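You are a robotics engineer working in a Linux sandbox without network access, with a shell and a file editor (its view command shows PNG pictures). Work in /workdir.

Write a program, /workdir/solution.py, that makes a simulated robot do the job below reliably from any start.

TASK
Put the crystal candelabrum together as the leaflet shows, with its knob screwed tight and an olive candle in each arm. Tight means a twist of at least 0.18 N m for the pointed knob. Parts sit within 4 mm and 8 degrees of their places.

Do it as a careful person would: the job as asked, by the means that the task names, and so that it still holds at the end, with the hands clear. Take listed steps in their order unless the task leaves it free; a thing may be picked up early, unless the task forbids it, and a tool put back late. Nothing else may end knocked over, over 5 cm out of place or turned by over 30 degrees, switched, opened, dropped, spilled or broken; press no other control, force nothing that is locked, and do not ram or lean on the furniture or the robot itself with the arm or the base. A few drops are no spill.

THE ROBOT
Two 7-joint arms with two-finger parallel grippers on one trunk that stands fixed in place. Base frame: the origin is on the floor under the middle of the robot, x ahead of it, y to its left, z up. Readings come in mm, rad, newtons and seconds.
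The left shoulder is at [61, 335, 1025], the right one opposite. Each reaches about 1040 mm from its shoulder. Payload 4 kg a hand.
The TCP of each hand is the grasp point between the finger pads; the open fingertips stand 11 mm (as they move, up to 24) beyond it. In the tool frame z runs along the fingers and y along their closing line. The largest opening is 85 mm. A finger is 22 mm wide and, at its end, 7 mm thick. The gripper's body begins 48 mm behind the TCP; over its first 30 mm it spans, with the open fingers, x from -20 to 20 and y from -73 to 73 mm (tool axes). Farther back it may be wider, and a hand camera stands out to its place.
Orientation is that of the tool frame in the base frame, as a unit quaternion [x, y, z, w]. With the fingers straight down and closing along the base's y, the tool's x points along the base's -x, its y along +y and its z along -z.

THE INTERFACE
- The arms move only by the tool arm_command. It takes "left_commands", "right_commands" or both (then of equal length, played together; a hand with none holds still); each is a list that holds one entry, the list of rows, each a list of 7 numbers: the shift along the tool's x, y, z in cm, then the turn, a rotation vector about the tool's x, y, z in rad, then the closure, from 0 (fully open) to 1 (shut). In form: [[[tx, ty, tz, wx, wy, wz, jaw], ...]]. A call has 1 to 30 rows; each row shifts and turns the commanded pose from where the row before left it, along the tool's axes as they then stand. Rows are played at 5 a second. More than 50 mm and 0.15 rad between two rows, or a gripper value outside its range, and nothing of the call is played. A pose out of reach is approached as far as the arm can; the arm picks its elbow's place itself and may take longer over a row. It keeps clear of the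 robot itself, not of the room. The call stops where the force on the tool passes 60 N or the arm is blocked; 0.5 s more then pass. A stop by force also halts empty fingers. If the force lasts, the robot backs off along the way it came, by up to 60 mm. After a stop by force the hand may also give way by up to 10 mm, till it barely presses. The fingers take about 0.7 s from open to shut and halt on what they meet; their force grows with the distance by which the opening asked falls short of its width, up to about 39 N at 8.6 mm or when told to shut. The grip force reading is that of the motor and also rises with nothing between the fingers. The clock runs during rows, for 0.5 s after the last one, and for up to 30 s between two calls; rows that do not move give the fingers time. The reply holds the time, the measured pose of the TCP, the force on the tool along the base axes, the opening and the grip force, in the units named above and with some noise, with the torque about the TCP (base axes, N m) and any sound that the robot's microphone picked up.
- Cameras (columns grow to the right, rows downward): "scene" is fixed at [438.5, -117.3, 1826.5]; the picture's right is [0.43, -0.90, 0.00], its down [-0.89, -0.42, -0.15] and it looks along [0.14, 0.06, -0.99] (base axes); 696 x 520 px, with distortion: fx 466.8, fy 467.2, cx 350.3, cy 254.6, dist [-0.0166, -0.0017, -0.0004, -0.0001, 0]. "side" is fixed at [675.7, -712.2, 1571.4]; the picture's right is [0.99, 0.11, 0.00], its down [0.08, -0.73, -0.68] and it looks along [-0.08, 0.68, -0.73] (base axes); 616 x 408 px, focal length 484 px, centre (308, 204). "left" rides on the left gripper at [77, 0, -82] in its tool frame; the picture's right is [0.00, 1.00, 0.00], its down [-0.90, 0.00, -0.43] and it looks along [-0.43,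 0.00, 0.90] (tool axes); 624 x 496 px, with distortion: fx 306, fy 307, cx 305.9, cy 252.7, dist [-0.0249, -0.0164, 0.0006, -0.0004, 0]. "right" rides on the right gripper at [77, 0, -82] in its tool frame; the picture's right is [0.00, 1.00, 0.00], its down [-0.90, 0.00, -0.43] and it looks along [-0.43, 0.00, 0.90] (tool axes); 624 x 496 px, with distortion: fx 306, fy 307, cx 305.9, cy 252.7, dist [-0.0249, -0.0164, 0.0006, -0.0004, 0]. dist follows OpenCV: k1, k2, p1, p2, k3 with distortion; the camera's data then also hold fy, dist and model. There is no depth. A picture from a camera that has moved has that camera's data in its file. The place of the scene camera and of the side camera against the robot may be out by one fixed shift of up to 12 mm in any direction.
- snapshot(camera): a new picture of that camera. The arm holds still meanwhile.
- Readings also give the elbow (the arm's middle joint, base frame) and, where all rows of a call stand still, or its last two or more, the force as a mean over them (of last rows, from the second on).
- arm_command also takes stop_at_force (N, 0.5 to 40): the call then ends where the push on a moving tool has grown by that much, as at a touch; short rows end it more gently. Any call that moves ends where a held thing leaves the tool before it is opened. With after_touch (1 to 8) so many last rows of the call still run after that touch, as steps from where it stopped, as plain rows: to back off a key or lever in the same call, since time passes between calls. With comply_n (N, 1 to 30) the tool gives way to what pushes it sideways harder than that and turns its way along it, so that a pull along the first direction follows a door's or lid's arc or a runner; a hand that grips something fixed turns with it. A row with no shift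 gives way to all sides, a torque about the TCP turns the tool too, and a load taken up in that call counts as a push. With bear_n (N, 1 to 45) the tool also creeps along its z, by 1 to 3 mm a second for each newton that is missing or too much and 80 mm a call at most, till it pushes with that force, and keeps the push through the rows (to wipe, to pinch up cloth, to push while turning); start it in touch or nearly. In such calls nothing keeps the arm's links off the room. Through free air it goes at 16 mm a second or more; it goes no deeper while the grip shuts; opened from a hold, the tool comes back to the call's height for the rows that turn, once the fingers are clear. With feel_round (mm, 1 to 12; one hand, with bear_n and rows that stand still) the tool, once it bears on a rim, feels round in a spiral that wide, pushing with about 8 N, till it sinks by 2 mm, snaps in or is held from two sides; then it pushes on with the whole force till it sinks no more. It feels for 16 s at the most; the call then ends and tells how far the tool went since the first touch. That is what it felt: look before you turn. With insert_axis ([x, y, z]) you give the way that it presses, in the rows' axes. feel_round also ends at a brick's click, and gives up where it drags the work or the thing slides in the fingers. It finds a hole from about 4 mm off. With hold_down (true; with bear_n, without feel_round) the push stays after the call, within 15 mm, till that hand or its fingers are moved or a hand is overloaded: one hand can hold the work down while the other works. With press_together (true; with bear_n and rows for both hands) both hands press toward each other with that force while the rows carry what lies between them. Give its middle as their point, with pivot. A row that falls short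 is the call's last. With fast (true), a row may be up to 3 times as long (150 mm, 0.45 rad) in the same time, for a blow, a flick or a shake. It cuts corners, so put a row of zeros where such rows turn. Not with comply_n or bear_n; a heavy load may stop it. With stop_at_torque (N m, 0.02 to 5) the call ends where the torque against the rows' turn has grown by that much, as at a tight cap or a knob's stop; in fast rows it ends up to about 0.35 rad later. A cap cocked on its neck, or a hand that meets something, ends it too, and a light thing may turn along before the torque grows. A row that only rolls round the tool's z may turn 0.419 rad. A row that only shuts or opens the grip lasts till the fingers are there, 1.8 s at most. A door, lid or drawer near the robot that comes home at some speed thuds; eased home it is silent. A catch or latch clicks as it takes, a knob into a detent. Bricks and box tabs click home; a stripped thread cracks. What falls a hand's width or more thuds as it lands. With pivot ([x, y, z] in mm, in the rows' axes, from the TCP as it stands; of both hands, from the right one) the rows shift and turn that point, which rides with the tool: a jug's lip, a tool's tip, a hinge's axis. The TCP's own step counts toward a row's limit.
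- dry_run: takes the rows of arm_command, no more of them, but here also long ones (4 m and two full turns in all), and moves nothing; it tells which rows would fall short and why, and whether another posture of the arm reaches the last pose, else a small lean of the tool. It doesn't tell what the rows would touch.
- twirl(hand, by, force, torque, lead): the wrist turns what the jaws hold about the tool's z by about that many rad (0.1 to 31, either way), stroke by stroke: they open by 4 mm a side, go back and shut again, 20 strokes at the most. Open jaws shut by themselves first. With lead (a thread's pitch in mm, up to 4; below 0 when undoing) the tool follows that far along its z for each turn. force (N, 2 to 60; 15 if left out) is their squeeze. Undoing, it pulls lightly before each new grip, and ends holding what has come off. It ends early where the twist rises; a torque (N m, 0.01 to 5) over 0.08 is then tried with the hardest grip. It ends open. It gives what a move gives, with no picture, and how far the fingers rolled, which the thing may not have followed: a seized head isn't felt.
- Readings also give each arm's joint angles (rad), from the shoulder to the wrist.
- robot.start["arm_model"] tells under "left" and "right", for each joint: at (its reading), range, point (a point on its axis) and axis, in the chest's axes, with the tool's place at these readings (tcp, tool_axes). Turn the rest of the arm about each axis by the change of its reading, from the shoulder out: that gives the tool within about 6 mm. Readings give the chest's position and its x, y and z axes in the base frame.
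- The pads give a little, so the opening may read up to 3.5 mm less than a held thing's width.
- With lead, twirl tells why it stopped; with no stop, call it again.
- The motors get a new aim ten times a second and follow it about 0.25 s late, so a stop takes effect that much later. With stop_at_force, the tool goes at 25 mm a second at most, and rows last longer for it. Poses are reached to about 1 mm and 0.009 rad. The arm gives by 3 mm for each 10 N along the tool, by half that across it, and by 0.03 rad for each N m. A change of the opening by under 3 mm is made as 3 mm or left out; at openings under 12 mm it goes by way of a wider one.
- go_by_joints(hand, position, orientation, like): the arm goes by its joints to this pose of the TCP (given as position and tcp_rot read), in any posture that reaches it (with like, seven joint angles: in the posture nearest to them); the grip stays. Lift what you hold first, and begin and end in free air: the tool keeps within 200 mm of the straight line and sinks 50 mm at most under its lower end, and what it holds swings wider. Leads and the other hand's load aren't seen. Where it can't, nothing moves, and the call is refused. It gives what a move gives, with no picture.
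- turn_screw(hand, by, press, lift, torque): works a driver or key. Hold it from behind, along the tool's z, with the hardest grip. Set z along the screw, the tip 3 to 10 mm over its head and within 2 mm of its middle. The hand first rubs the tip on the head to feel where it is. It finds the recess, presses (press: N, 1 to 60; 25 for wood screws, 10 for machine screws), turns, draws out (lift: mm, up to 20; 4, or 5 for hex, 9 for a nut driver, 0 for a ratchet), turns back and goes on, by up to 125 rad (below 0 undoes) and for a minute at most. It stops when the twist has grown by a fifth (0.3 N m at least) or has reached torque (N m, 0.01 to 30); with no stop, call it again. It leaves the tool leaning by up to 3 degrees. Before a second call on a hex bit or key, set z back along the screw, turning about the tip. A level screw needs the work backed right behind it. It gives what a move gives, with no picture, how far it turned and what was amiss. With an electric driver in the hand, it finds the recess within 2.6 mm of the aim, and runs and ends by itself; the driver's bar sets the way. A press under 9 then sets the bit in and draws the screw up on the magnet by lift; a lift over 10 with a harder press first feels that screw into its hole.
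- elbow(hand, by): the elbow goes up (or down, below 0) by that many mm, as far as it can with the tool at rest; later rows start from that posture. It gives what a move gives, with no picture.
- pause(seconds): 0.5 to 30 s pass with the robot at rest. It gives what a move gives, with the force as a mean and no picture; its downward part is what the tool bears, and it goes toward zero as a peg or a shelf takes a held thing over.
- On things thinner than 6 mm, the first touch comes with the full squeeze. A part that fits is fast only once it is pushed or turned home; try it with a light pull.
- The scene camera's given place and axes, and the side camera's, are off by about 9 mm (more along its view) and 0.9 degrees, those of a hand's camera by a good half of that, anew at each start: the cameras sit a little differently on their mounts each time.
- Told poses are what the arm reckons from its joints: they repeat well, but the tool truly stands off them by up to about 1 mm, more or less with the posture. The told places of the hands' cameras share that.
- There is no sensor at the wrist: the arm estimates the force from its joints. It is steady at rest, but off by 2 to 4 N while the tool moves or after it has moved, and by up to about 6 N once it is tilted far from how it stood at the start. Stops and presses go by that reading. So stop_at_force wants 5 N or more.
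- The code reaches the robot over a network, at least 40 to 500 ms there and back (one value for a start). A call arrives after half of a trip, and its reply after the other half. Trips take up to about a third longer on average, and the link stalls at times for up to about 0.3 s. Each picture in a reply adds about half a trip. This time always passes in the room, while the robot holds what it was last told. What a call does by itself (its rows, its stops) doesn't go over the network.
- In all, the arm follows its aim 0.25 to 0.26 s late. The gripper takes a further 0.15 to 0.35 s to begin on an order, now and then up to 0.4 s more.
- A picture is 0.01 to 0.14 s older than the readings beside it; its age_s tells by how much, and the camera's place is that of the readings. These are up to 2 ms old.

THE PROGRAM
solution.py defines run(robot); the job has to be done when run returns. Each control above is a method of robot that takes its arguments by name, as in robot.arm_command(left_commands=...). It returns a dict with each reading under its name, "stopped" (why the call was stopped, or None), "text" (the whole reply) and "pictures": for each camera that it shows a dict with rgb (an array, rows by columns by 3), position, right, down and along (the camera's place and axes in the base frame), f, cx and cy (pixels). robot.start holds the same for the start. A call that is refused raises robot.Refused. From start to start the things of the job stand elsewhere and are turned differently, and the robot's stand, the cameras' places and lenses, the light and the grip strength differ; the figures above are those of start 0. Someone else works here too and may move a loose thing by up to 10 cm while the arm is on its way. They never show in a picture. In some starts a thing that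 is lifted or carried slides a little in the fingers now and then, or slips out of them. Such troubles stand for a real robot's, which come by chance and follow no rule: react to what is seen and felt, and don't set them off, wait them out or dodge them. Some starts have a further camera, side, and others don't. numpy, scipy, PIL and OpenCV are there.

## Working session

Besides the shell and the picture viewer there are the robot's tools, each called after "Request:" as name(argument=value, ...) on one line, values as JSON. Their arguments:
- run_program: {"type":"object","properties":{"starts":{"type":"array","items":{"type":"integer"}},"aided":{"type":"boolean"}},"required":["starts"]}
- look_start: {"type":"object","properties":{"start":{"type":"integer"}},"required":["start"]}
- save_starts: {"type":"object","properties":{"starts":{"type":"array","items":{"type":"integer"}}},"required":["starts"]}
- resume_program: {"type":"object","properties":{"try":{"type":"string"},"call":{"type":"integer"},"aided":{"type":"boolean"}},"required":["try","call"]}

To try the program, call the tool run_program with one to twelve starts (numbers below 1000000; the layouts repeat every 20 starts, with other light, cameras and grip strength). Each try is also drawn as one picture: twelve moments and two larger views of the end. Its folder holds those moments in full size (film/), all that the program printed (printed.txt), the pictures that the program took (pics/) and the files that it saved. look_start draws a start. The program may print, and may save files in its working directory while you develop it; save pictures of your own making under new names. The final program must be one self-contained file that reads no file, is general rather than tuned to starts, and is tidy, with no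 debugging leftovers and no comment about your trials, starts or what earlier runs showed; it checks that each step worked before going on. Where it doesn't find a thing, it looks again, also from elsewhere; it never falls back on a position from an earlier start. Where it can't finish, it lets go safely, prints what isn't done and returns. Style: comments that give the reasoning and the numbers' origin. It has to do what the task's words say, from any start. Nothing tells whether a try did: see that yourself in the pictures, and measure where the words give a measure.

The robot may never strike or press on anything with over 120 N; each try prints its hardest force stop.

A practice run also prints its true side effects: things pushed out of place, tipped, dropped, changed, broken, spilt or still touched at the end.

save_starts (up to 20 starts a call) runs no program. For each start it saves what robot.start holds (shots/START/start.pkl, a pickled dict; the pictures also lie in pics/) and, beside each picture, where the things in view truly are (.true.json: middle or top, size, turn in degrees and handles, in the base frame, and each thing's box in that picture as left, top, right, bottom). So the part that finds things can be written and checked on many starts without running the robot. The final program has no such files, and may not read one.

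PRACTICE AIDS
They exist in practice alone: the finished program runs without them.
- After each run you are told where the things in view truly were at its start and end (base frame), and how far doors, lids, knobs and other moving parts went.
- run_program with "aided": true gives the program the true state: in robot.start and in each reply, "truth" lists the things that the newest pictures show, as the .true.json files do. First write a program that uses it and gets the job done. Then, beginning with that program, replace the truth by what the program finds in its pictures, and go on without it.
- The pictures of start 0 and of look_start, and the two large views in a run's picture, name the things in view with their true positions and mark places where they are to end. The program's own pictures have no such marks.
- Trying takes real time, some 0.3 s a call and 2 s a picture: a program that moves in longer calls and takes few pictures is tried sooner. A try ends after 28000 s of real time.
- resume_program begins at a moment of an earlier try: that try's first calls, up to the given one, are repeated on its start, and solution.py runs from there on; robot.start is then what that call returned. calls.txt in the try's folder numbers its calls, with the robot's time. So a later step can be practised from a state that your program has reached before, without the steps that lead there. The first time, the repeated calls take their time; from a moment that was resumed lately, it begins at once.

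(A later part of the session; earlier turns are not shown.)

```bash
cd /workdir; cat src/d_find.py
```

```text
# ---------------------------------------------------------------- finding things

CELL = 3.0  # mm, of the grids on which things are searched
USUAL_FILL = {BRASS: 0.55, OLIVE: 0.43, GLASS: 0.28}  # what a part's pattern scores on the part itself
LEVELS = np.arange(3.0, 125, 7)  # heights over the mat at which colours are collected


@dataclass(eq=False)
class Thing:
    kind: Kind
    at: np.ndarray
    score: float = 1.0  # how clearly it was seen; 1 is usual

    @property
    def middle(self):
        return apply(self.at, self.kind.shape.middle)

    @property
    def solid(self):
        return self.kind.shape, self.at

    @property
    def on_stand(self):
        return self.kind.stand is BLOCK and self.at[2, 2] > 0.8


def colour_grid(views, xs, ys, z):
    """A map of each of COLOURS on a level plane, averaged over the pictures that show it."""
    points, total, seen = lattice(xs, ys, [z])[:, :, 0], 0, 0
    for view in views:
        uv = view.project(points)
        total = total + np.array([view.tint(colour, uv) for colour in COLOURS])
        seen = seen + sample(view.free, uv)
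    return total / np.maximum(seen, min(2, len(views)))


def turned(pattern, yaw):
    middle = (len(pattern) - 1) / 2
    return cv2.warpAffine(pattern, cv2.getRotationMatrix2D((middle, middle), yaw, 1), pattern.shape)


def correlate(layers, patterns, yaw):
    return sum(cv2.filter2D(layer, -1, turned(pattern, yaw), borderType=cv2.BORDER_CONSTANT)
               for layer, pattern in zip(layers, patterns))


def find_base(views):
    """The rough pose of the base: a brass disc on a pale square on blue, at the height where all pictures agree."""
    xs, ys, offsets = np.arange(350, 1000, 5.0), np.arange(-550, 550, 5.0), np.arange(-100, 101, 5.0)
    cells = lattice(offsets, offsets)
    radius, side = np.linalg.norm(cells, axis=2), abs(cells).max(axis=2)
    patterns = [(m / m.sum() / 3).astype(np.float32) for m in (radius < 44, (radius > 47) & (side < 55),
                                                               (side > 57) & (side < 70))]
    best = 0.6, None  # the leaflet's drawings and the like reach 0.45
    for z in np.arange(600, 950, 5.0):
        colours = colour_grid(views, xs, ys, z)[[BRASS, PALE, BLUE]]
        for yaw in range(-45, 45, 10):
            score = correlate(colours, patterns, yaw)
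            i, j = np.unravel_index(score.argmax(), score.shape)
            if score[i, j] > best[0]:
                best = score[i, j], pose((xs[i], ys[j], z - 18), yaw)
    return best[1]


@cache
def patterns_of(kind):
    """For each of LEVELS that the part reaches: plus where it is, minus in a shell round it."""
    T = kind.rest(0)
    corners = apply(T, kind.shape.corners)
    cells = np.ceil((np.linalg.norm(corners[:, :2], axis=1).max() + 10) / CELL)
    offsets = np.arange(-cells, cells + 1) * CELL
    points = lattice(offsets, offsets, LEVELS[LEVELS < corners[:, 2].max() + 1])
    depth = kind.shape.depth(apply(inverse(T), points.reshape(-1, 3))).reshape(points.shape[:3])
    inside, shell = depth > -2, (depth < -4) & (depth > -10)
    if kind is RING:  # only its rim shows
        radius = np.linalg.norm(points[..., :2], axis=-1)
        inside, shell = abs(radius - 21) < 4.5, abs(radius - 31) < 3.5
    inside, shell = (m / np.maximum(m.sum(axis=(0, 1)), 8) for m in (inside, shell))  # thin levels count as well
    return (inside / inside.sum() - shell / shell.sum()).astype(np.float32).transpose(2, 0, 1)


def edge_scores(views, shape, T, behind=(), shifts=np.zeros((1, 3))):
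    """How well the pictures show the shape's edges when it stands at T plus each of these small shifts."""
    total, count = np.zeros(len(shifts)), 0
    middle = apply(T, shape.middle)
    for view in views:
        _, uv, normals, weight = view.edges(shape, inverse(view.camera) @ T, behind)
        moves = view.project(middle + shifts) - view.project(middle)
        if len(uv):
            total += view.edge_match(uv + moves[:, None], normals, shape.colour) @ weight
            count += weight.sum()
    return total / max(count, 30)


def refine(views, shape, T, spread, frame, behind=()):
    """The pose near T at which the shape fits the pictures. It may shift along and turn about the frame's axes."""
    def moved(x):
        return frame @ step(x) @ inverse(frame) @ T

    items = [(v, shape, lambda x, to=inverse(v.camera): to @ moved(x), behind, True) for v in views]
    return moved(fit_edges(items, spread, (4, 3, 2, 2)))


def locate(views, shape, T, within, turn, spread, behind=()):
    """The shape's pose and edge score in the pictures, looked for within so many mm and degrees of T."""
    offsets = np.arange(-within, within + 0.1, 1.5)
    shifts = lattice(offsets, offsets, [0.0]).reshape(-1, 3)
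    best = -np.inf, T
    for yaw in np.linspace(-turn, turn, 1 + 2 * int(np.ceil(turn / 5))):
        trial = about(apply(T, shape.middle), pose(yaw=yaw)) @ T
        scores = edge_scores(views, shape, trial, behind, shifts)
        if scores.max() > best[0]:
            best = scores.max(), shifted(trial, shifts[scores.argmax()])
    T = refine(views, shape, best[1], spread, pose(T[:3, 3]), behind)
    return T, edge_scores(views, shape, T, behind)[0]


def locate_loose(views, kind, T, behind=(), within=6):
    """A loose part near T. One that lies on its side may rest on something, and a candle may lean in its block."""
    fallen = T[2, 2] < 0.8
    lean = 2.0 if fallen or kind is CANDLE else 0.0
    turn = 8 if fallen or kind.period > 45 else 0 if kind is CANDLE else kind.period / 2
    at, score = locate(views, kind.shape, T, within, turn, [2, 2, 2 * fallen, lean, lean, 3 * bool(turn)], behind)
    return Thing(kind, at, score / kind.sharpness)


def toppled(views, kind, T):
    """The pose of a bead if it lies on its side at T. Its bore and its facets streak it along its axis."""
    def streaks(at):
        points, total = apply(at, 0.3 * kind.shape.middle + 0.7 * kind.shape.filling), 0
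        for view in views:
            uv = view.project(points)
            along = view.project(points + at[:3, 2]) - uv
            total += view.edge_match(uv, along[:, ::-1] * (1, -1) / np.hypot(*along.T)[:, None], None).mean()
        return total

    # Either end may be the top: it is the one nearer to the robot.
    return max((pose(T[:3, 3], yaw) @ kind.rest(1) for yaw in range(90, 270, 5)), key=streaks)


def calibrate(hand, views, base):
    """Fits the camera's mount and the base's pose together to pictures of the base from several sides.

    The told mount is off by up to 13 mm and 1 degree. A second round adds the finger pads, in the pictures where
    the light falls on their sides; that ties the camera to the fingertips within about 0.3 mm."""
    for reaches in ((16, 12, 8, 5, 3), (8, 5, 3, 2, 2)):
        def mount(x, start=hand.mount):
            return start @ step(x[:6])

        def standing(x, start=base):
            return start @ step([*x[6:9], 0, 0, x[9]])

        items = [(v, BASE, lambda x, v=v: inverse(v.tool @ mount(x)) @ standing(x), (), True) for v in views]
        if hand.calibrated:
            items += [(v, PadSides(v.gap), lambda x: inverse(mount(x)), (), False)
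                      for v in views if tool_angles(v.tool)[1] > 15]
        x = fit_edges(items, [5, 5, 8, 1, 1, 1, 10, 10, 10, 5], reaches)
        hand.mount, base, hand.calibrated = mount(x), standing(x), True
        for view in views:
            view.forget()
    if edge_scores(views, BASE, base)[0] < 0.55:  # a good fit scores 0.8
        raise Mishap(f"the {hand.side} camera's pictures of the base do not agree")
    return base


def find_mat(views, base):
    """The outline of the blue mat on which the base stands."""
    xs, ys = base[:2, 3, None] + np.arange(-600, 600, 5.0)
    cells, (labels, _) = lattice(xs, ys), ndimage.label(colour_grid(views, xs, ys, base[2, 3])[BLUE] > 0.45)
    near = labels[(np.linalg.norm(cells - base[:2, 3], axis=2) < 130) & (labels > 0)]
    points = cells[labels == np.bincount(near).argmax()]
    return points[ConvexHull(points).vertices]


def closest(views, point, count):
    """The nearest pictures that show this point."""
    showing = [v for v in views if sample(v.free, v.project(point)[None])[0]]
    return sorted(showing, key=lambda v: np.linalg.norm(v.camera[:3, 3] - point))[:count]


def overlap(shape, T, others):
    """Whether a good part of the shape lies inside the others, given as (shape, pose)."""
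    points = apply(T, shape.filling)
    inside = np.zeros(len(points), bool)
    for other, at in others:
        if np.linalg.norm(at[:2, 3] - T[:2, 3]) < 200:
            inside |= other.depth(apply(inverse(at), points)) > -1
    return inside.mean() > 0.2


class Search:
    """Looks for loose parts that stand as they are laid out, in an area of the table given as a convex outline."""

    def __init__(self, views, outline, level):
        self.views, self.level = views, level
        low, high = outline.min(axis=0), outline.max(axis=0)
        self.xs, self.ys = (np.arange(a - 60, b + 60, CELL) for a, b in zip(low, high))
        self.grid = np.stack([colour_grid(views, self.xs, self.ys, level + z) for z in LEVELS], axis=1)
        self.area = np.zeros(self.grid.shape[2:], np.uint8)
        cv2.fillConvexPoly(self.area, ((outline - low + 60) / CELL)[:, ::-1].round().astype(np.int32), 1)

    def odds(self, kind, stands):
        """Glass is easily mistaken for the mat's edge or for clutter, and is most likely near its stand."""
        homes = np.array([at[:2, 3] for shape, at in stands if shape is kind.stand])
        if kind.colour != GLASS or not len(homes):
            return self.area
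        distance = np.linalg.norm(lattice(self.xs, self.ys)[:, :, None] - homes, axis=3).min(axis=2)
        return cv2.erode(self.area, disc(6)) * (0.9 + 0.4 * ramp(distance, 90, 20))

    def candidates(self, kind, stands):
        """Poses at which the part's colour fills its shape best."""
        T, yaws = kind.rest(0), np.arange(0, kind.period if kind.period > 45 else 1, 10)
        scores = np.array([correlate(self.grid[kind.colour], patterns_of(kind), yaw) for yaw in yaws])
        best = scores.max(axis=0) * self.odds(kind, stands)
        peaks = np.argwhere((best == cv2.dilate(best, disc(4))) & (best > 0.08))
        for i, j in sorted(peaks, key=lambda p: -best[tuple(p)])[:30]:
            yield best[i, j], pose((self.xs[i], self.ys[j], self.level), yaws[scores[:, i, j].argmax()]) @ T

    def find(self, wanted, taken, stands, fallen):
        """Loose parts, as many of each kind as wanted at most, and the stands: those known and any more.

        The best matches are taken first, and no other may overlap them or what is taken already. Parts on stands
        come before the rest, so that their wooden blocks are not mistaken for brass. If parts may have fallen, beads
        are tried on their side as well, and a doubtful match of brass or wax is left to the search in any attitude."""
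        found, stands = [], list(stands)
        for kind in (k for k in wanted if wanted[k]):
            others = taken if kind.stand is BLOCK else taken + stands
            trials = [c for c in self.candidates(kind, stands) if not overlap(kind.shape, c[1], others)]
            for filled, T in trials[:wanted[kind] + 5]:
                views = closest(self.views, apply(T, kind.shape.middle), 4)
                if len(views) > 1:  # one picture alone doesn't tell how far away a thing is
                    poses = [T, toppled(views, kind, T)] if fallen and kind.stand is PIN else [T]
                    found.append(max((locate_loose(views, kind, at) for at in poses), key=lambda t: t.score))
                    found[-1].score *= filled / USUAL_FILL[kind.colour]
        things = []
        for thing in sorted(found, key=lambda t: (not (t.on_stand and t.score > 0.7), -t.score)):
            others = taken + [t.solid for t in things] + ([] if thing.on_stand else stands)
            if (thing.score > (0.7 if fallen and thing.kind.colour != GLASS else 0.45)
                    and sum(t.kind is thing.kind for t in things) < wanted[thing.kind]
                    and not overlap(*thing.solid, others)):
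                things.append(thing)
                stand, T = thing.kind.stand, pose((*thing.at[:2, 3], self.level))
                if stand and thing.at[2, 2] > 0.8 and not overlap(stand, T, stands):
                    if stand is BLOCK:
                        T = locate(closest(self.views, T[:3, 3], 4), BLOCK, T, 0, 45, [0.5, 0.5, 0, 0, 0, 3],
                                   [thing.solid])[0]
                    stands.append((stand, T))
        return things, stands


def without(view, solids):
    """The picture with these known things cut out of it. The plinth stays, as it has no part's colour."""
    known, rest = np.zeros_like(view.free), copy(view)
    for shape, at in solids:
        for solid in shape.solids[shape is BASE:]:
            cv2.fillConvexPoly(known, cv2.convexHull(view.project(apply(at, solid)).round().astype(np.int32)), 1)
    rest.free = view.free * (1 - cv2.dilate(known, disc(2)))
    rest.colours = [colour * rest.free for colour in view.colours]
    return rest


class Tumble:
    """Looks for a part of brass or wax in any attitude, as one that has fallen may lean on anything.

    Wherever all pictures show its colour and nothing known explains that, many random poses climb toward the one
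    whose shape that colour fills best. The edges decide between the best of them."""

    def __init__(self, views, kind, solids, mat, level):
        self.views, self.kind, self.solids = views, kind, solids
        self.random = np.random.default_rng(0)
        self.low = np.r_[mat.min(axis=0) - 90, level - 9]  # the table lies 10 mm under the mat
        xs, ys, zs = (np.arange(a, b, CELL) for a, b in zip(self.low, np.r_[mat.max(axis=0) + 90, level + 70]))
        bare = [without(view, solids) for view in views]
        self.space = np.dstack([colour_grid(bare, xs, ys, z)[kind.colour] ** 2 for z in zs])
        self.lumps = ndimage.gaussian_filter(self.space, 2) - ndimage.gaussian_filter(self.space, 5)
        self.lumps[xs < mat[:, 0].min()] = 0  # there the pictures show the floor
        shape = kind.shape
        points = self.random.uniform(shape.corners.min(axis=0) - 7, shape.corners.max(axis=0) + 7, (9000, 3))
        depth = shape.depth(points)
        self.inside, self.shell = (points[among][:120] - shape.middle for among in (depth > 0.5, abs(depth + 5) < 2))

    def merit(self, turns, middles):
        inside, shell = (np.einsum("nij,pj->inp", turns, points) + middles.T[..., None] - self.low[:, None, None]
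                         for points in (self.inside, self.shell))
        sunk = np.maximum(0, -inside[2].min(axis=1))
        inside, shell = (ndimage.map_coordinates(self.space, p / CELL, order=1).mean(axis=1) for p in (inside, shell))
        return inside - 0.7 * shell - 0.03 * sunk

    def climb(self, seed):
        """Poses that cover this point, each a local best, the best first."""
        turns = Rotation.random(6000, random_state=self.random).as_matrix()
        middles = seed - np.einsum("nij,nj->ni", turns, self.random.choice(self.inside, len(turns)))
        merit = self.merit(turns, middles)
        turns, middles, merit = (a[np.argsort(-merit)[:100]] for a in (turns, middles, merit))
        for size in np.geomspace(3, 0.4, 150):
            shift, turn = size * self.random.normal(size=(2, len(turns), 3))
            trial = Rotation.from_rotvec(3 * turn, degrees=True).as_matrix() @ turns, middles + shift
            gain = self.merit(*trial) - merit
            for now, new in zip((turns, middles, merit), (*trial, merit + gain)):
                now[gain > 0] = new[gain > 0]
        for i in np.argsort(-merit):
            T = pose(middles[i])
            T[:3, :3] = turns[i]
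            yield T @ pose(-self.kind.shape.middle)

    def judge(self, T):
        shape = self.kind.shape
        views = closest(self.views, apply(T, shape.middle), 4)
        for _ in range(2):
            T = refine(views, shape, T, [3, 3, 3, 6, 6, 6], pose(apply(T, shape.middle)), self.solids)
        filled = self.merit(T[None, :3, :3], apply(T, [shape.middle]))[0]
        return Thing(self.kind, T, edge_scores(views, shape, T, self.solids)[0] / self.kind.sharpness * filled / 0.7)

    def find(self):
        """The best match. A true one scores 0.7 or more, a false one 0.45 at most."""
        found, marks = [], [(0, 0, 0), (0, 0, 50), self.kind.shape.middle]  # blind to turns that don't show
        for _ in range(3):
            cell = np.array(np.unravel_index(self.lumps.argmax(), self.lumps.shape))
            self.lumps[tuple(slice(max(0, i - 12), i + 13) for i in cell)] = 0
            tried = []
            for T in self.climb(self.low + CELL * cell):
                if len(tried) < 6 and all(np.abs(apply(T, marks) - other).max() > 7 for other in tried):
                    tried.append(apply(T, marks))
                    found.append(self.judge(T))
        return max(found, key=lambda thing: thing.score)
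```

```bash
cd /workdir; cat src/e_plan.py src/f_bench.py
```

```text
# ---------------------------------------------------------------- planning

HOVER = 25.0  # mm between a carried part and what it goes onto, till a picture has shown whether it has slid


class Relief:
    """A map of how high things stand on the table. The hand comes and goes from straight above, so this is all that
    it needs to keep clear of them."""

    CORNER, PITCH, SIZE = np.array([200.0, -700.0]), 2.0, (500, 700)

    def __init__(self, solids, level, mat):
        self.level, heights = level, np.zeros(self.SIZE, np.float32)
        pieces = [apply(at, solid) for shape, at in solids for solid in shape.solids]
        for piece in sorted(pieces, key=lambda p: p[:, 2].max()):
            cv2.fillConvexPoly(heights, cv2.convexHull(self.cells(piece)[:, ::-1].copy()), piece[:, 2].max() - level)
        # The leaflet leans back from just behind the mat.
        behind = self.CORNER[0] + self.PITCH * np.arange(self.SIZE[0]) - mat[:, 0].max() - 15
        heights = np.maximum(heights, np.clip(2.5 * behind, 0, 350)[:, None].astype(np.float32))
        self.widened = {margin: cv2.dilate(heights + (heights > 0) * np.float32(min(margin / 2, 5)),
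                                           disc(margin / self.PITCH)) for margin in (2, 8, 14, 22)}

    def cells(self, points):
        cells = ((points[:, :2] - self.CORNER) / self.PITCH).round().astype(np.int32)
        return np.clip(cells, 0, np.array(self.SIZE, np.int32) - 1)

    def lift(self, points, margin):
        """How far the points would have to rise to be clear of everything, with this margin to the sides."""
        return self.level + (self.widened[margin][tuple(self.cells(points).T)] - points[:, 2]).max()

    def is_open(self, points):
        """Whether the mat is bare under these points and round them."""
        return self.lift(points * (1, 1, 0) + (self.level + 1) * UP, 22) < 0

    def crowding(self, T, grip):
        """0 where the hand has room to open and shut for the grip, more where it is tight, infinite where it hits."""
        points = apply(T, np.vstack([gripper_points(grip.opening), gripper_points(grip.width)]))
        return next((cost for margin, cost in ((14, 0), (8, 1.5), (2, 6)) if self.lift(points, margin) < -0.5), np.inf)

    def route(self, hand, start, end, load=None):
        """The corners of a way up, across and down. The load is given as points in the tool's axes."""
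        points = np.vstack([gripper_points(FULL_GAP)[::2], gripper_points(CANDLE.grip.width)[::2]]
                           + ([] if load is None else [load]))
        height = max(T[2, 3] + self.lift(apply(T, points), 22) for T in [start] + hand.between(start, end, 20, 12))
        height += 10 if load is None else 22  # a load may slide down in the fingers
        return [shifted(T, (height - T[2, 3]) * UP) for T in (start, end) if T[2, 3] < height - 3] + [end]


def closing(grip, yaw, tilt):
    """The tool's pose in the part's axes, with the TCP on the grip's point."""
    return pose(grip.point, 90, roll=90 * grip.endwise) @ tool_pose((0, 0, 0), yaw, tilt)


def grasp_of(at, grip, yaw, tilt, ground):
    """The tool's pose in the axes of a part at `at`: the part 12 mm beyond the TCP, near the end of the pads, but with
    the fingertips no lower than the grip allows and 1.5 mm over the ground at least."""
    tips = np.vstack([box((-11, 11), (-g / 2 - 7.5, g / 2 + 7.5), [fingertip(g)]) for g in (grip.width, grip.opening)])
    grasp = closing(grip, yaw, tilt) @ pose((grip.aside, 0, -12))
    grasp = shifted(grasp, UP * max(0, grip.floor - apply(grasp, tips)[:, 2].min()))
    return shifted(grasp, at[2, :3] * max(0, ground + 1.5 - apply(at @ grasp, tips)[:, 2].min()))


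def is_upright(T):
    """Whether the fingers point downward, within 52 degrees, and stand side by side, within 25."""
    return T[2, 2] < -0.61 and abs(T[2, 1]) < 0.42


@dataclass(eq=False)
class Plan:
    hand: Hand
    thing: Thing
    grip: Grip
    grasp: np.ndarray  # the tool's pose in the part's axes
    turn: np.ndarray  # which of its like-looking turns the part gets at its place

    @property
    def pick(self):
        return self.thing.at @ self.grasp


def plans(bench, things, seat, fitting=True):
    """Ways to bring one of the things to the seat, the easiest first. If it is not for fitting, the seat is on the mat.

    Each is a hand, a pair of the part's faces, a tilt about the closing line, and a turn by some periods."""
    kind = things[0].kind
    grips = [kind.grip] + ([] if fitting else kind.spare_grips)
    rise, turns = (kind.travel + HOVER, every(kind.period)) if fitting else (HOVER, [0])
    queue, order = [], itertools.count()
    relief = bench.relief(things[0] if len(things) == 1 else None)

    @cache
    def cost_at_seat(hand, grip, yaw, tilt):
        T = seat @ grasp_of(seat, grip, yaw, tilt, bench.level)
        cost = hand.strain(T) + hand.strain(shifted(T, rise * UP)) if is_upright(T) else np.inf
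        if cost == np.inf:
            return cost
        lean = tool_angles(T)[1]
        if fitting and kind is CANDLE and lean > 22:  # the camera would see the candle end-on
            cost += 30
        if fitting and kind is KNOB and abs(lean) > 1:  # it would have to be taken anew for screwing
            cost += 6
        return cost + ((lean - kind.tilt) / 10) ** 2 + relief.crowding(T, grip)

    for thing, grip in itertools.product(things, grips):
        for yaw, tilt in itertools.product(grip.flats, np.arange(-180, 180, 5)):
            if not is_upright(thing.at @ closing(grip, yaw, tilt)):
                continue
            grasp = grasp_of(thing.at, grip, yaw, tilt, bench.level)
            pick = thing.at @ grasp
            for hand in bench.hands:
                cost = (hand.strain(pick) + hand.strain(shifted(pick, 100 * UP)) + 2 * (hand is not bench.busy)
                        + 10 * abs(pick[2, 1]) + 3 * (grip is not kind.grip) + abs(grip.aside) / 2)
                for turn in turns if cost < np.inf else ():
                    total = cost + cost_at_seat(hand, grip, (yaw + turn) % 360, tilt)
                    if total < np.inf:
                        plan = Plan(hand, thing, grip, grasp, pose(yaw=turn))
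                        yaws = [hand.angles(T)[0] for T in (hand.at, pick, seat @ plan.turn @ grasp)]
                        heapq.heappush(queue, (total + np.abs(np.diff(yaws)).sum() / 150, next(order), False, plan))
    crowding = {}
    while queue:
        cost, _, complete, plan = heapq.heappop(queue)
        if complete:
            yield plan
            continue
        if id(plan.grasp) not in crowding:
            fouls = kind.shape.depth(apply(plan.grasp, gripper_points(plan.grip.opening))).max() > 0
            crowding[id(plan.grasp)] = np.inf if fouls else bench.relief(plan.thing).crowding(plan.pick, plan.grip)
        if crowding[id(plan.grasp)] < np.inf:
            heapq.heappush(queue, (cost + crowding[id(plan.grasp)], next(order), True, plan))


# ---------------------------------------------------------------- what is where

# Poses for looking, for the left hand; the right hand's mirror them. x, y, z, yaw, tilt.
FIRST_LOOKS = ((520, 200, 1060, 180, 30), (560, 130, 1100, 150, 45), (480, 340, 1060, 200, 20))  # from the robot
ROUND_BASE = ((15, 210, 255, 270, -20), (0, 150, 215, 225, 0), (85, 250, 255, 160, 25), (-5, 200, 255, 90, 25))
# From the middle of the mat's near edge. Together these show every spot of the hand's half three times or more.
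OVER_MAT = ((-20, 110, 255, 170, 25), (-20, 300, 255, 185, 25), (150, 320, 245, 200, 10), (140, 150, 245, 165, 12))
VARIATIONS = ((0, 0, 0, 0, 0), (-25, 45, 15, 20, 0), (25, -35, -10, -20, 5), (-10, 15, 50, 0, -5))  # for further looks
PARKED = (400, 400, 1060, 100, 10)


def mirrored(hand, x, y, z, yaw, tilt):
    return tool_pose((x, hand.sign * y, z), hand.sign * yaw, tilt)


@dataclass(eq=False)
class Guide:
    """What the camera sees of a place: the base, the hub or a cup."""
    shape: Shape
    at: np.ndarray
    play: float  # mm by which it may stand off
    twist: float  # and degrees


@dataclass(eq=False)
class Slot:
    kind: Kind
    guide: Guide
    offset: np.ndarray  # the seated part's pose in the guide's axes

    @property
    def seat(self):
        return self.guide.at @ self.offset


class Bench:
    """The two hands, and what they know of the things on the table."""

    def __init__(self, robot):
        self.hands = [Hand(robot, "right"), Hand(robot, "left")]
        self.busy = None  # the hand that is over the table
        self.base = self.mat = self.level = None
        self.loose, self.placed, self.guides, self.stands, self.views = [], [], [], [], []
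        self.variations = itertools.cycle(VARIATIONS)
        self.reliefs = {}

    def solids(self, without=None):
        return [(BASE, self.base)] + self.stands + [t.solid for t in self.loose + self.placed if t is not without]

    def relief(self, without=None):
        solids = self.solids(without)
        key = b"".join(at.tobytes() for _, at in solids)
        if key not in self.reliefs:
            self.reliefs = dict(list(self.reliefs.items())[-6:]) | {key: Relief(solids, self.level, self.mat)}
        return self.reliefs[key]

    def spots(self, near):
        """Poses all over the mat, the nearest first."""
        xs, ys = (np.arange(a + 50, b - 49, 35) for a, b in zip(self.mat.min(axis=0), self.mat.max(axis=0)))
        points = sorted(lattice(xs, ys, [self.level]).reshape(-1, 3), key=lambda p: np.linalg.norm(p - near))
        return (pose(point, yaw) for point in points for yaw in every(45))

    def travel(self, hand, to, load=None):
        hand.move(*([to] if self.mat is None else self.relief().route(hand, hand.at, to, load)))

    def use(self, hand):
        """Gets the other hand out of this one's way."""
        for other in self.hands:
            parked = mirrored(other, *PARKED)
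            if other is not hand and np.linalg.norm(other.at[:3, 3] - parked[:3, 3]) > 20:
                self.travel(other, parked)
        self.busy = hand

    def look_from(self, hand, places, variation, origin):
        """Pictures from those of the places that the hand can get to."""
        self.use(hand)
        hand.asked_gap, views = FULL_GAP, []
        poses = [shifted(mirrored(hand, *np.add(place, variation)), origin) for place in places]
        first, last, now = (hand.angles(T)[0] for T in (poses[0], poses[-1], hand.at))
        for T in poses[::1 if abs(first - now) < abs(last - now) else -1]:
            if self.mat is not None:
                T = shifted(T, UP * max(0, self.relief().lift(apply(T, gripper_points(FULL_GAP)), 22) + 12))
            way = [T] if self.mat is None else self.relief().route(hand, hand.at, T)
            if hand.can_pass(way):
                hand.move(*way)
                views.append(hand.look())
        return views

    def explore(self):
        """Finds the base, calibrates both cameras on it, and finds the mat and the parts."""
        for place in FIRST_LOOKS:
            for hand in self.hands:
                hand.move(mirrored(hand, *place))
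                self.views.append(hand.look())
            self.base = find_base(self.views[-4:])
            if self.base is not None:
                break
        else:
            raise Mishap("the base is nowhere to be seen")
        seen = []
        for hand in self.hands:
            for variation in VARIATIONS:
                self.views += self.look_from(hand, ROUND_BASE, variation, self.base[:3, 3])
                try:
                    seen.append(calibrate(hand, [v for v in self.views if v.hand is hand], self.base))
                    break
                except Mishap:
                    hand.mount, hand.calibrated = hand.told_mount, False
                    if variation == VARIATIONS[-1]:
                        raise
        yaws = [heading(T[:, 0]) for T in seen]
        self.base = pose((seen[0][:3, 3] + seen[1][:3, 3]) / 2, yaws[0] + wrap(yaws[1] - yaws[0], 90) / 2)
        for hand, T in zip(self.hands, seen):
            hand.offset = self.base[:3, 3] - T[:3, 3]
            hand.at = shifted(hand.at, hand.offset)
        for view in self.views:
            view.tool = shifted(view.tool, view.hand.offset)
        self.level, self.mat = self.base[2, 3], find_mat(self.views, self.base)
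        self.take_stock(fallen=False)
        if any(self.missing(kind) for kind in KINDS):
            self.survey()

    def add_guide(self, shape, at, play, twist=0.0):
        self.guides.append(Guide(shape, at, play, twist))
        return self.guides[-1]

    def follow_base(self, views, held=()):
        """Tells whether the base has been pushed; if so, all that is on it moves along.

        The base scores 0.8 or more where it is, and there one picture places it within 3.5 mm and 1 degree."""
        behind = [t.solid for t in self.placed] + list(held)
        for steps, turn in (([0], 10), (range(-80, 81, 40), 45)):
            at, score = max((locate(views, BASE, shifted(self.base, by), 24, turn, [2, 2, 0, 0, 0, 2], behind)
                             for by in itertools.product(steps, steps, [0])), key=lambda fit: fit[1])
            if score > 0.7:
                break
        motion = at @ inverse(self.base)
        if score <= 0.7 or np.linalg.norm((at - self.base)[:, 3]) < 4.5 and abs(heading(motion[:, 0])) < 2:
            return False
        self.base = at
        for rider in self.placed + self.guides:
            rider.at = motion @ rider.at
        return True

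    def missing(self, kind):
        return kind.count - sum(t.kind is kind for t in self.loose + self.placed)

    def take_stock(self, fallen):
        """Keeps the loose parts that still show where they were, and searches the mat for all others."""
        seen = [locate_loose(closest(self.views, t.middle, 4), t.kind, t.at, self.solids(t)) for t in self.loose]
        self.loose = [thing for thing in seen if thing.score > 0.7]
        found, self.stands = Search(self.views, self.mat, self.level).find(
            {kind: self.missing(kind) for kind in KINDS},
            [(BASE, self.base)] + [t.solid for t in self.placed + self.loose], self.stands, fallen)
        self.loose += found
        for kind in (kind for kind in KINDS if fallen and kind.colour != GLASS):
            while self.missing(kind):
                thing = Tumble(self.views, kind, self.solids(), self.mat, self.level).find()
                if thing.score < 0.6:
                    break
                self.loose.append(thing)

    def survey(self):
        """Looks at the whole mat again, from other places than the last time."""
        variation, origin = next(self.variations), (self.mat[:, 0].min(), self.base[1, 3], self.level)
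        hands = sorted(self.hands, key=lambda hand: hand is not self.busy)
        self.views = [view for hand in hands for view in self.look_from(hand, OVER_MAT, variation, origin)]
        self.follow_base(closest(self.views, self.base[:3, 3], 4))
        self.take_stock(fallen=True)
```

```bash
cd /workdir; cat src/g_job.py
```

```text
# ---------------------------------------------------------------- moving one part

class Carry:
    """One part on its way from the table to its place."""

    ATTEMPTS = 8

    def __init__(self, bench, plan):
        self.bench, self.plan = bench, plan
        self.hand, self.thing, self.kind, self.grip = plan.hand, plan.thing, plan.thing.kind, plan.grip
        self.held = inverse(plan.grasp)  # the part's pose in the tool's axes
        self.clearest = 0.0  # the best edge score that the part has had in the fingers

    @property
    def part(self):
        return self.hand.at @ self.held

    @property
    def load(self):
        return apply(self.held, self.kind.shape.points)

    @property
    def slid(self):
        """How much lower the part is thought to hang than when it was taken."""
        return (self.hand.at @ inverse(self.plan.grasp) - self.part)[2, 3]

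    @property
    def away(self):
        """The level direction from the camera to the part."""
        return pose(yaw=tool_angles(self.hand.at)[0])[:3, 0]

    def tool_over(self, seat, height):
        return seat @ pose((0, 0, height)) @ self.plan.turn @ inverse(self.held)

    def over_thing(self):
        """Where the hand stops for a last look, with the fingers still clear of the part."""
        top = apply(self.thing.at, self.kind.shape.corners)[:, 2].max()
        return shifted(self.plan.pick, UP * max(50, top + 35 - self.plan.pick[2, 3]))

    def is_possible(self, seat):
        """Asks the robot whether the arm can go the whole way."""
        hand, relief, pick = self.hand, self.bench.relief(self.thing), self.plan.pick
        self.bench.use(hand)
        return hand.can_pass(self.bench.relief().route(hand, hand.at, self.over_thing()) + [pick]
                             + relief.route(hand, pick, self.tool_over(seat, -4), self.load))

    def take(self):
        hand, thing, kind, grip = self.hand, self.thing, self.kind, self.grip
        hand.asked_gap = grip.opening
        self.bench.travel(hand, self.over_thing())
        view, others = hand.look(), self.bench.solids(thing)
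        seen = locate_loose([view], kind, thing.at, others)
        if seen.score < 0.85:  # it may have been nudged, so that only some of its edges fit
            seen = max(seen, locate_loose([view], kind, thing.at, others, within=24), key=lambda t: t.score)
        if seen.score < 0.55 or np.linalg.norm(seen.middle - thing.middle) > 8:
            self.bench.loose.remove(thing)
            raise Mishap(f"the {kind.name} is not where it was")
        thing.at = seen.at
        pick = self.plan.pick
        if hand.push(hand.between(hand.at, pick, 5), 15) and hand.at[2, 3] > pick[2, 3] + 3:
            raise Mishap(f"the fingers met something on their way to the {kind.name}")
        point = apply(inverse(hand.at) @ thing.at, grip.point)
        hand.set_gap(0)
        if not hand.holds(grip):
            raise Mishap(f"the fingers closed to {hand.gap} mm, which is not the {kind.name}")
        # The pads centre the part between them and square it; along them it stays as it was seen.
        self.held = shifted(self.held, (point - apply(self.held, grip.point)) * (1, 0, 1))
        self.bench.loose.remove(thing)
        hand.move(shifted(hand.at, 24 * UP), stride=8)  # gently off its pin or out of its block

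    def sight_part(self, view):
        """Measures how the part sits in the fingers, and returns how well it shows there.

        It may have slid down or pitched between the pads; but the picture has to speak for that, the more clearly
        the larger it is. A slide of under 8 mm looks just like a shift along the pads, and is left to the touch."""
        if not self.hand.holds(self.grip):
            raise Mishap(f"the {self.kind.name} is no longer in the fingers")
        shape = self.kind.shape
        frame = pose(apply(self.part, self.grip.point), tool_angles(self.hand.at)[0])
        along = np.arange(-2, 2.1, 0.5)[:, None] * frame[:3, 0]

        def tried(slide, pitch):
            T = frame @ pose((0, 0, -slide), pitch=pitch) @ inverse(frame) @ self.part
            merit = edge_scores([view], shape, T, shifts=along) - 0.03 * np.linalg.norm(along, axis=1)
            return merit.max() - 0.15 * bool(slide) - 0.03 * abs(pitch), shifted(T, along[merit.argmax()])

        slide = pitch = 0
        for _ in range(2):
            slide = max({0, *np.arange(8, HOVER, 2), -self.slid * (self.slid > 3)}, key=lambda s: tried(s, pitch)[0])
            pitch = max(range(-4, 5), key=lambda p: tried(slide, p)[0])
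        spread = [0.5, 0.3, 1.0 if slide else 0.3, 0.3, 1.0, 0.6]
        self.held = inverse(self.hand.at) @ refine([view], shape, tried(slide, pitch)[1], spread, frame)
        return edge_scores([view], shape, self.part)[0]

    def sight_guide(self, view, guide):
        """Measures where the guide stands. Taken from the same picture as the part, both share the camera's errors."""
        behind = [t.solid for t in self.bench.placed if not overlap(guide.shape, guide.at, [t.solid])]
        at, score = locate([view], guide.shape, guide.at, guide.play, guide.twist, [1, 1, 0, 0, 0, guide.twist / 2],
                           behind + [(self.kind.shape, self.part)])
        if score > 0.25:
            guide.at = at

    def height_over(self, seat):
        return apply(inverse(seat), self.part[:3, 3])[2]

    def approach(self, T, way=UP):
        """Comes from that way to this pose of the tool; tells whether it got there without a touch.

        The joints lag by about 0.5 mm. So it goes in steps, all the same way and each from the pose as read, and the
        last only shifts the tool, so that the part's underside is right even if the tool's turn is not quite."""
        hand = self.hand

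        def error():
            return (T @ self.held - self.part)[:3, 3]

        for _ in range(2):
            for above in (8, 3, 0):
                aim = shifted(T, above * way) if above else shifted(hand.at, error())
                if hand.push(hand.between(hand.at, aim, 4 if above < 8 else 6) + [aim], 10):
                    return False
            if np.linalg.norm(error()[:2]) < 0.45:
                break
        return True

    def lower(self, seat, force, end):
        """Slides the part down toward its seat till it touches; slowly where a touch is likely."""
        mouth, height, poses = self.kind.travel, self.height_over(seat), [self.hand.at]
        while height > end:
            stride = 1.0 if height > mouth - 3 else 2.0 if height < 9 else 5.0
            height -= stride
            poses.append(shifted(poses[-1], -stride * seat[:3, 2]))
        return len(poses) > 1 and self.hand.push(poses[1:], force)

    def settle(self, seat, touch=0.0):
        """Lowers the part as far as it goes. A stop well inside may be mere friction, and gets a firmer push.

        The arm gives by about a millimetre for each newton, so the way has to end far below the seat."""
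        for force in (6, 6, 10):
            self.lower(seat, force, end=-14)
            if not 2.5 < self.height_over(seat) < self.kind.travel + touch - 5.5:
                return

    def is_in(self, seat):
        """Whether the part has stopped at its seat, or at least well inside even if it has not slid at all."""
        height = self.height_over(seat)
        return self.hand.holds(self.grip) and -8 < height < max(3, min(0.6 * self.kind.travel, 15) - self.slid)

    def lookout(self, seat, attempt):
        """Where the hand stops to look at the part and its place. Rings and candles stop beside their cup, as they
        would hide its mouth, and arms stay clear of the small bead. Each new attempt has another background, lest an
        edge in it mislead twice."""
        T = self.tool_over(seat, self.kind.travel + HOVER)
        away = pose(yaw=tool_angles(T)[0])[:3, 0]
        T = shifted(T, {RING: 32 * away, CANDLE: 16 * away, ARM: 13 * seat[:3, 0]}.get(self.kind, 0))
        T = shifted(T, (attempt > 0) * apply(pose(yaw=40 + 100 * attempt), 12 * away))
        points = np.vstack([gripper_points(self.grip.width), self.load])
        return shifted(T, UP * max(0, self.bench.relief().lift(apply(T, points), 2) + 15))

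    def aim(self, seat, attempt):
        """Twice the seat itself. After that the sighting is evidently off, and the attempts go round it."""
        return seat if attempt < 2 else shifted(seat, 1.3 * self.kind.room * pose(yaw=137.5 * attempt)[:3, 0])

    def enter(self, slot, attempt):
        seat = self.aim(slot.seat, attempt)
        if self.approach(self.tool_over(seat, self.kind.travel + 3)):
            self.settle(seat)
            # Feeling round suits the firm stem only: it drags loose arms along, and twists rings in the fingers.
            if slot.guide.shape is BASE and self.height_over(seat) > 3 and (attempt or self.kind is KNOB):
                self.hand.feel(-seat[:3, 2])
                if self.height_over(seat) > 3:
                    self.settle(seat)

    def withdraw(self, seat):
        """Draws the part back, and tells whether it came. One that sticks is well inside and only needs to be let go;
        a harder pull would drag the base along."""
        hand, mouth = self.hand, self.kind.travel
        out = shifted(hand.at, (mouth + 8 - self.height_over(seat)) * seat[:3, 2])
        return not hand.push(hand.between(hand.at, out, 5), 12) or self.height_over(seat) > mouth - 5

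    def insert(self, slot):
        hand, kind = self.hand, self.kind
        self.bench.travel(hand, self.lookout(slot.seat, 0), self.load)
        for attempt in range(self.ATTEMPTS):
            view = hand.look()
            if self.bench.follow_base([view], [(kind.shape, self.part)]):
                self.bench.travel(hand, self.lookout(slot.seat, attempt), self.load)
                view = hand.look()
            clarity = self.sight_part(view)
            self.clearest = max(clarity, self.clearest)
            if clarity < 0.5 * self.clearest:
                raise Mishap(f"the {kind.name} has twisted in the fingers")
            self.sight_guide(view, slot.guide)
            self.enter(slot, attempt)
            if self.is_in(slot.seat):
                return
            early = self.height_over(slot.seat) - kind.travel
            if early > 2:  # it has touched too soon, so it hangs that much lower than it seemed to
                self.held = inverse(hand.at) @ shifted(self.part, -min(early, 15) * UP)
            if not self.withdraw(slot.seat):
                return
            hand.move(self.lookout(slot.seat, attempt + 1), stride=10)
        raise Mishap(f"the {kind.name} does not go into its place")

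    def let_go(self):
        self.hand.set_gap(self.grip.opening)
        top = apply(self.part, self.kind.shape.corners)[:, 2].max()
        self.hand.move(shifted(self.hand.at, UP * max(50, top + 35 - self.hand.at[2, 3])), stride=20)

    def put_aside(self):
        """Lays the part on the open mat, the same way up as it lay. An arm can't stand there, and is tilted over."""
        _, tilt, lean = tool_angles(self.thing.at @ inverse(self.held))
        T = tool_pose((0, 0, 0), 0, 50 if self.kind is ARM and self.thing.on_stand else tilt, lean)
        load, relief = apply(T, self.load), self.bench.relief()
        T = shifted(T, -np.r_[load[:, :2].mean(axis=0), load[:, 2].min()])
        for at in (spot @ T for spot in self.bench.spots(self.thing.middle)):
            if self.hand.strain(at) < 1 and relief.is_open(apply(at, self.load)) and not relief.crowding(at, self.grip):
                return self.lay_down(at)
        raise Mishap("there is no room on the mat")

    def lay_down(self, T):
        """Sets the part down on the table, with the tool at about this pose."""
        self.bench.travel(self.hand, shifted(T, 30 * UP), self.load)
        self.hand.push(self.hand.between(self.hand.at, shifted(T, -4 * UP), 2), 6)
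        self.thing.at = self.part
        self.bench.loose.append(self.thing)
        self.let_go()


class LeaningCarry(Carry):
    """For a part with under half a millimetre of room, which is finer than the arm moves. It goes in as by hand:
    leaning, so that the low edge of its foot dips into the mouth, slides up to the wall, and is straightened there."""

    LEAN = 8.0  # degrees; it would wedge at about 15

    def leaning(self, seat, toward, height, lean):
        """The tool's pose with the foot so high over the mouth."""
        T = self.tool_over(seat, self.kind.travel + height)
        return about(apply(T, self.held[:3, 3]), step([0, 0, 0, *lean * np.cross(UP, toward)])) @ T

    def lean_in(self, seat, toward, path, way=UP):
        """The foot comes down on the first point of the path, and slides along the others till it drops in.

        Aiming 2.5 mm under the touch presses with about 3 N; more would twist the part in the fingers. The paths
        end well beyond the mouth, since friction in the joints makes the foot lag by up to 4 mm."""
        mouth, lean = self.kind.travel, self.LEAN
        first, *stages = (shifted(seat, offset) for offset in path)
        if not self.approach(self.leaning(first, toward, 3, lean), way):
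            return
        self.lower(seat, 5, end=mouth - 10)
        touch = self.height_over(seat) - mouth
        aim = self.leaning(first, toward, touch, lean)
        for stage in stages if touch > -4 else ():
            start, aim = aim, self.leaning(stage, toward, touch - 2.5, lean)
            if self.hand.push([aim, aim], 8, start):
                aim = None
            if aim is None or self.height_over(seat) < mouth + touch - 1.2:
                break
        reached = shifted(seat, (self.part - seat)[:3, 3] * (1, 1, 0))
        self.hand.push([self.leaning(shifted(reached, 0.5 * (s - 1) * toward), toward, touch - 4.5 + 2 * s, lean * s)
                        for s in (0.8, 0.6, 0.4, 0.2, 0, 0)], 6, aim)
        if self.height_over(seat) < mouth + touch - 3:
            self.settle(seat, max(touch, 0))


class CandleCarry(LeaningCarry):
    def enter(self, slot, attempt):
        if attempt % 4 == 0:  # the cup gives way a little, so a straight push mostly does
            super().enter(slot, attempt)
        else:
            self.lean_in(self.aim(slot.seat, attempt - 1), self.away, np.outer((-1.2, 0.4, 1.2, 2.2), self.away))


class ArmCarry(LeaningCarry):
    PATH = np.array([(-0.8, -1.8, 0), (1, 0.5, 0), (2.4, 1.6, 0), (3.8, 2.2, 0), (5.2, 2.4, 0)])  # outward, sideways

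    def enter(self, slot, attempt):
        """The small bead reaches to the edge of the slot, so the tenon comes from outside, an outer corner first."""
        seat = self.aim(slot.seat, attempt)
        sides = [seat[:3, :3] * (1, sign, 1) for sign in (-1, 1)]
        axes = min(sides, key=lambda axes: self.hand.extension(self.leaning(seat, axes[:, 1], 0, self.LEAN)))
        self.lean_in(seat, axes @ (0.6, 0.8, 0), self.PATH @ axes.T, way=axes @ (0.4, 0, 1))

    def is_in(self, seat):
        """Held so far from its tenon, an arm can swing aside instead of stopping the hand; a picture tells."""
        if not super().is_in(seat):
            return False
        shifts = lattice(*[(-1.5, 0, 1.5)] * 3).reshape(-1, 3)
        behind = [t.solid for t in self.bench.placed]
        return edge_scores([self.hand.look()], ARM.shape, self.part, behind, shifts).max() > 0.65 * self.clearest


# ---------------------------------------------------------------- the job

class Job:
    def __init__(self, robot):
        self.robot, self.bench = robot, Bench(robot)
        self.carry = None

    def choose(self, things, seat, fitting=True):
        for plan in itertools.islice(plans(self.bench, things, seat, fitting), 40):
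            carry = {ARM: ArmCarry, CANDLE: CandleCarry}.get(plan.thing.kind, Carry)(self.bench, plan)
            if carry.is_possible(seat):
                return carry
        return None

    def open_places(self, thing, seat):
        """Poses of rest on the open mat, nearest first, in which the part is easy to take for its seat."""
        bench, kind, relief = self.bench, thing.kind, self.bench.relief(thing)
        rest = kind.rest(np.argmax([T[2, :3] @ thing.at[2, :3] for T in (kind.laid, *kind.fallen)]))
        for spot in bench.spots(thing.middle):
            at = spot @ rest
            if at[0, 2] < 0.1 and relief.is_open(apply(at, kind.shape.points)):  # the hand will lean toward its top
                plan = next(plans(bench, [Thing(kind, at)], seat), None)
                if plan and relief.crowding(plan.pick, plan.grip) + plan.hand.strain(plan.pick) < 1:
                    yield at

    def rearrange(self, things, seat):
        """Moves a part that can't be taken as it lies to a place where it can."""
        for thing in things:
            if not thing.on_stand and any(plans(self.bench, [thing], thing.at, fitting=False)):
                for at in itertools.islice(self.open_places(thing, seat), 25):
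                    self.carry = self.choose([thing], at, fitting=False)
                    if self.carry:
                        self.carry.take()
                        self.carry.lay_down(at @ inverse(self.carry.held))
                        return

    def bring(self, slot):
        """Takes the handiest part of the slot's kind and seats it there."""
        things = [t for t in self.bench.loose if t.kind is slot.kind]
        if not things:
            raise Mishap(f"no loose {slot.kind.name} is to be seen")
        self.carry = self.choose(things, slot.seat)
        if not self.carry:
            self.rearrange(things, slot.seat)
            self.carry = self.choose(things, slot.seat)
        if not self.carry:
            raise Mishap(f"no {slot.kind.name} can be taken as it lies")
        self.carry.take()
        self.carry.insert(slot)

    def rescue(self):
        """After a mishap: a part that is still held is laid down, and the hand opens and rises."""
        carry, hand = self.carry, self.bench.busy
        self.carry = None
        if carry and hand.holds(carry.grip):
            try:
                return carry.put_aside()
            except Mishap as mishap:
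                print("while laying it down:", mishap)
        if hand.asked_gap == 0:
            hand.set_gap(min(hand.gap + 25, FULL_GAP))
        hand.play(hand.between(hand.at, shifted(hand.at, 60 * UP), 15))

    def shows(self, views, thing):
        """Whether the pictures show this part within 3 mm of where it belongs."""
        kind, behind = thing.kind, self.bench.solids(thing)
        turn = kind.period / 2 if kind in (KNOB, RING) else 0
        at, score = locate(views, kind.shape, thing.at, 3, turn, [1, 1, 0, 0, 0, 1], behind)
        return score > 0.45 * kind.sharpness and np.linalg.norm(at[:3, 3] - thing.at[:3, 3]) < 3.5

    def tighten(self, knob):
        """Screws the knob down till it turns no further under a twist well over the 0.18 N m asked for."""
        bench, hand, grip = self.bench, self.bench.busy, KNOB.grip
        if not hand.holds(grip) or hand.at[2, 2] > -0.999:  # twirling needs the fingers straight over it
            hand.set_gap(grip.opening)
            grasps = [knob.at @ grasp_of(knob.at, grip, yaw, 0, bench.level) for yaw in grip.flats]
            grasp = min(grasps, key=lambda T: abs(hand.angles(T)[0] - hand.mid_yaw(T)))
            bench.travel(hand, shifted(grasp, 50 * UP))
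            hand.push(hand.between(hand.at, grasp, 4), 10)
        for call in range(10):
            # The thread takes three calls. If there is still no end after five, the pads may be slipping at 0.3 N m.
            reply = self.robot.twirl(hand=hand.side, by=31, force=20, torque=0.3 if call < 5 else 0.22, lead=1.0)
            if "torque asked" in (hand.read(reply) or "") and abs(reply["fingers rolled"]) < 0.3:
                knob.at = pose((*knob.at[:2, 3], bench.level + 146), tool_angles(hand.at)[0] + grip.flats[0])
                return
        raise Mishap("the knob does not get tight")

    def fill(self, slot):
        """Puts a part into the slot, and returns it."""
        bench, kind, seated = self.bench, slot.kind, None
        for attempt in range(6):
            try:
                if attempt:
                    bench.survey()
                    # A part that is nowhere else may have dropped into its place.
                    thing = seated or Thing(kind, slot.seat)
                    if bench.missing(kind) and (seated or self.shows(closest(bench.views, thing.middle, 4), thing)):
                        bench.placed.append(thing)
                        if kind is KNOB:
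                            self.tighten(thing)
                        return thing
                seated = None
                self.bring(slot)
                carry, self.carry = self.carry, None
                sag = pose(pitch=2 * (kind is ARM))  # by the play of its tenon
                thing = seated = Thing(kind, slot.seat @ carry.plan.turn @ sag)
                if kind is KNOB:
                    self.tighten(thing)
                carry.let_go()
                if not self.shows([carry.hand.look()], thing):
                    raise Mishap(f"the {kind.name} does not show in its place")
                bench.placed.append(thing)
                return thing
            except (Mishap, self.robot.Refused) as mishap:
                print(f"{kind.name}: {mishap}")
                self.rescue()
        raise Mishap(f"gave up on the {kind.name}")

    def fill_all(self, slots):
        """Fills like slots. The one farthest out comes first, while there is most choice of parts and most room."""
        parts = np.mean([t.middle for t in self.bench.loose if t.kind is slots[0].kind] or [np.zeros(3)], axis=0)
        slots = sorted(slots, key=lambda s: 2 * s.seat[0, 3] + np.linalg.norm(s.seat[:3, 3] - parts), reverse=True)
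        return [self.fill(slot) for slot in slots]

    def build(self):
        bench = self.bench
        bench.explore()
        base = bench.add_guide(BASE, bench.base, play=0)
        # The heights follow from the dome's top and the parts' lengths; the knob first sits 6 mm higher, on its thread.
        stack = {kind: self.fill(Slot(kind, base, pose((0, 0, height))))
                 for kind, height in ((LARGE_BEAD, 36), (HUB, 88), (SMALL_BEAD, 110), (KNOB, 152))}
        hub = bench.add_guide(HUB.shape, stack[HUB].at, play=1.5, twist=4)
        arms = self.fill_all([Slot(ARM, hub, pose(yaw=yaw) @ pose((SLOT_RADIUS, 0, 22 - ARM.travel)))
                              for yaw in (0, 90, 180, 270)])
        cups = [bench.add_guide(CUP, arm.at @ pose((CUP_RADIUS, 0, 0)), play=4.5) for arm in arms]
        self.fill_all([Slot(RING, cup, pose((0, 0, FLANGE))) for cup in cups])
        self.fill_all([Slot(CANDLE, cup, pose((0, 0, CUP_FLOOR))) for cup in cups])


def run(robot):
    job = Job(robot)
    try:
        job.build()
        print("done: the candelabrum is together")
    except (Mishap, robot.Refused) as mishap:
        left = {kind.name: kind.count - sum(t.kind is kind for t in job.bench.placed) for kind in KINDS}
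        print(f"stopped: {mishap}; not in place:", ", ".join(f"{n} {name}" for name, n in left.items() if n))
    try:
        job.bench.use(None)
    except (Mishap, robot.Refused) as mishap:
        print("while parking the hands:", mishap)
```

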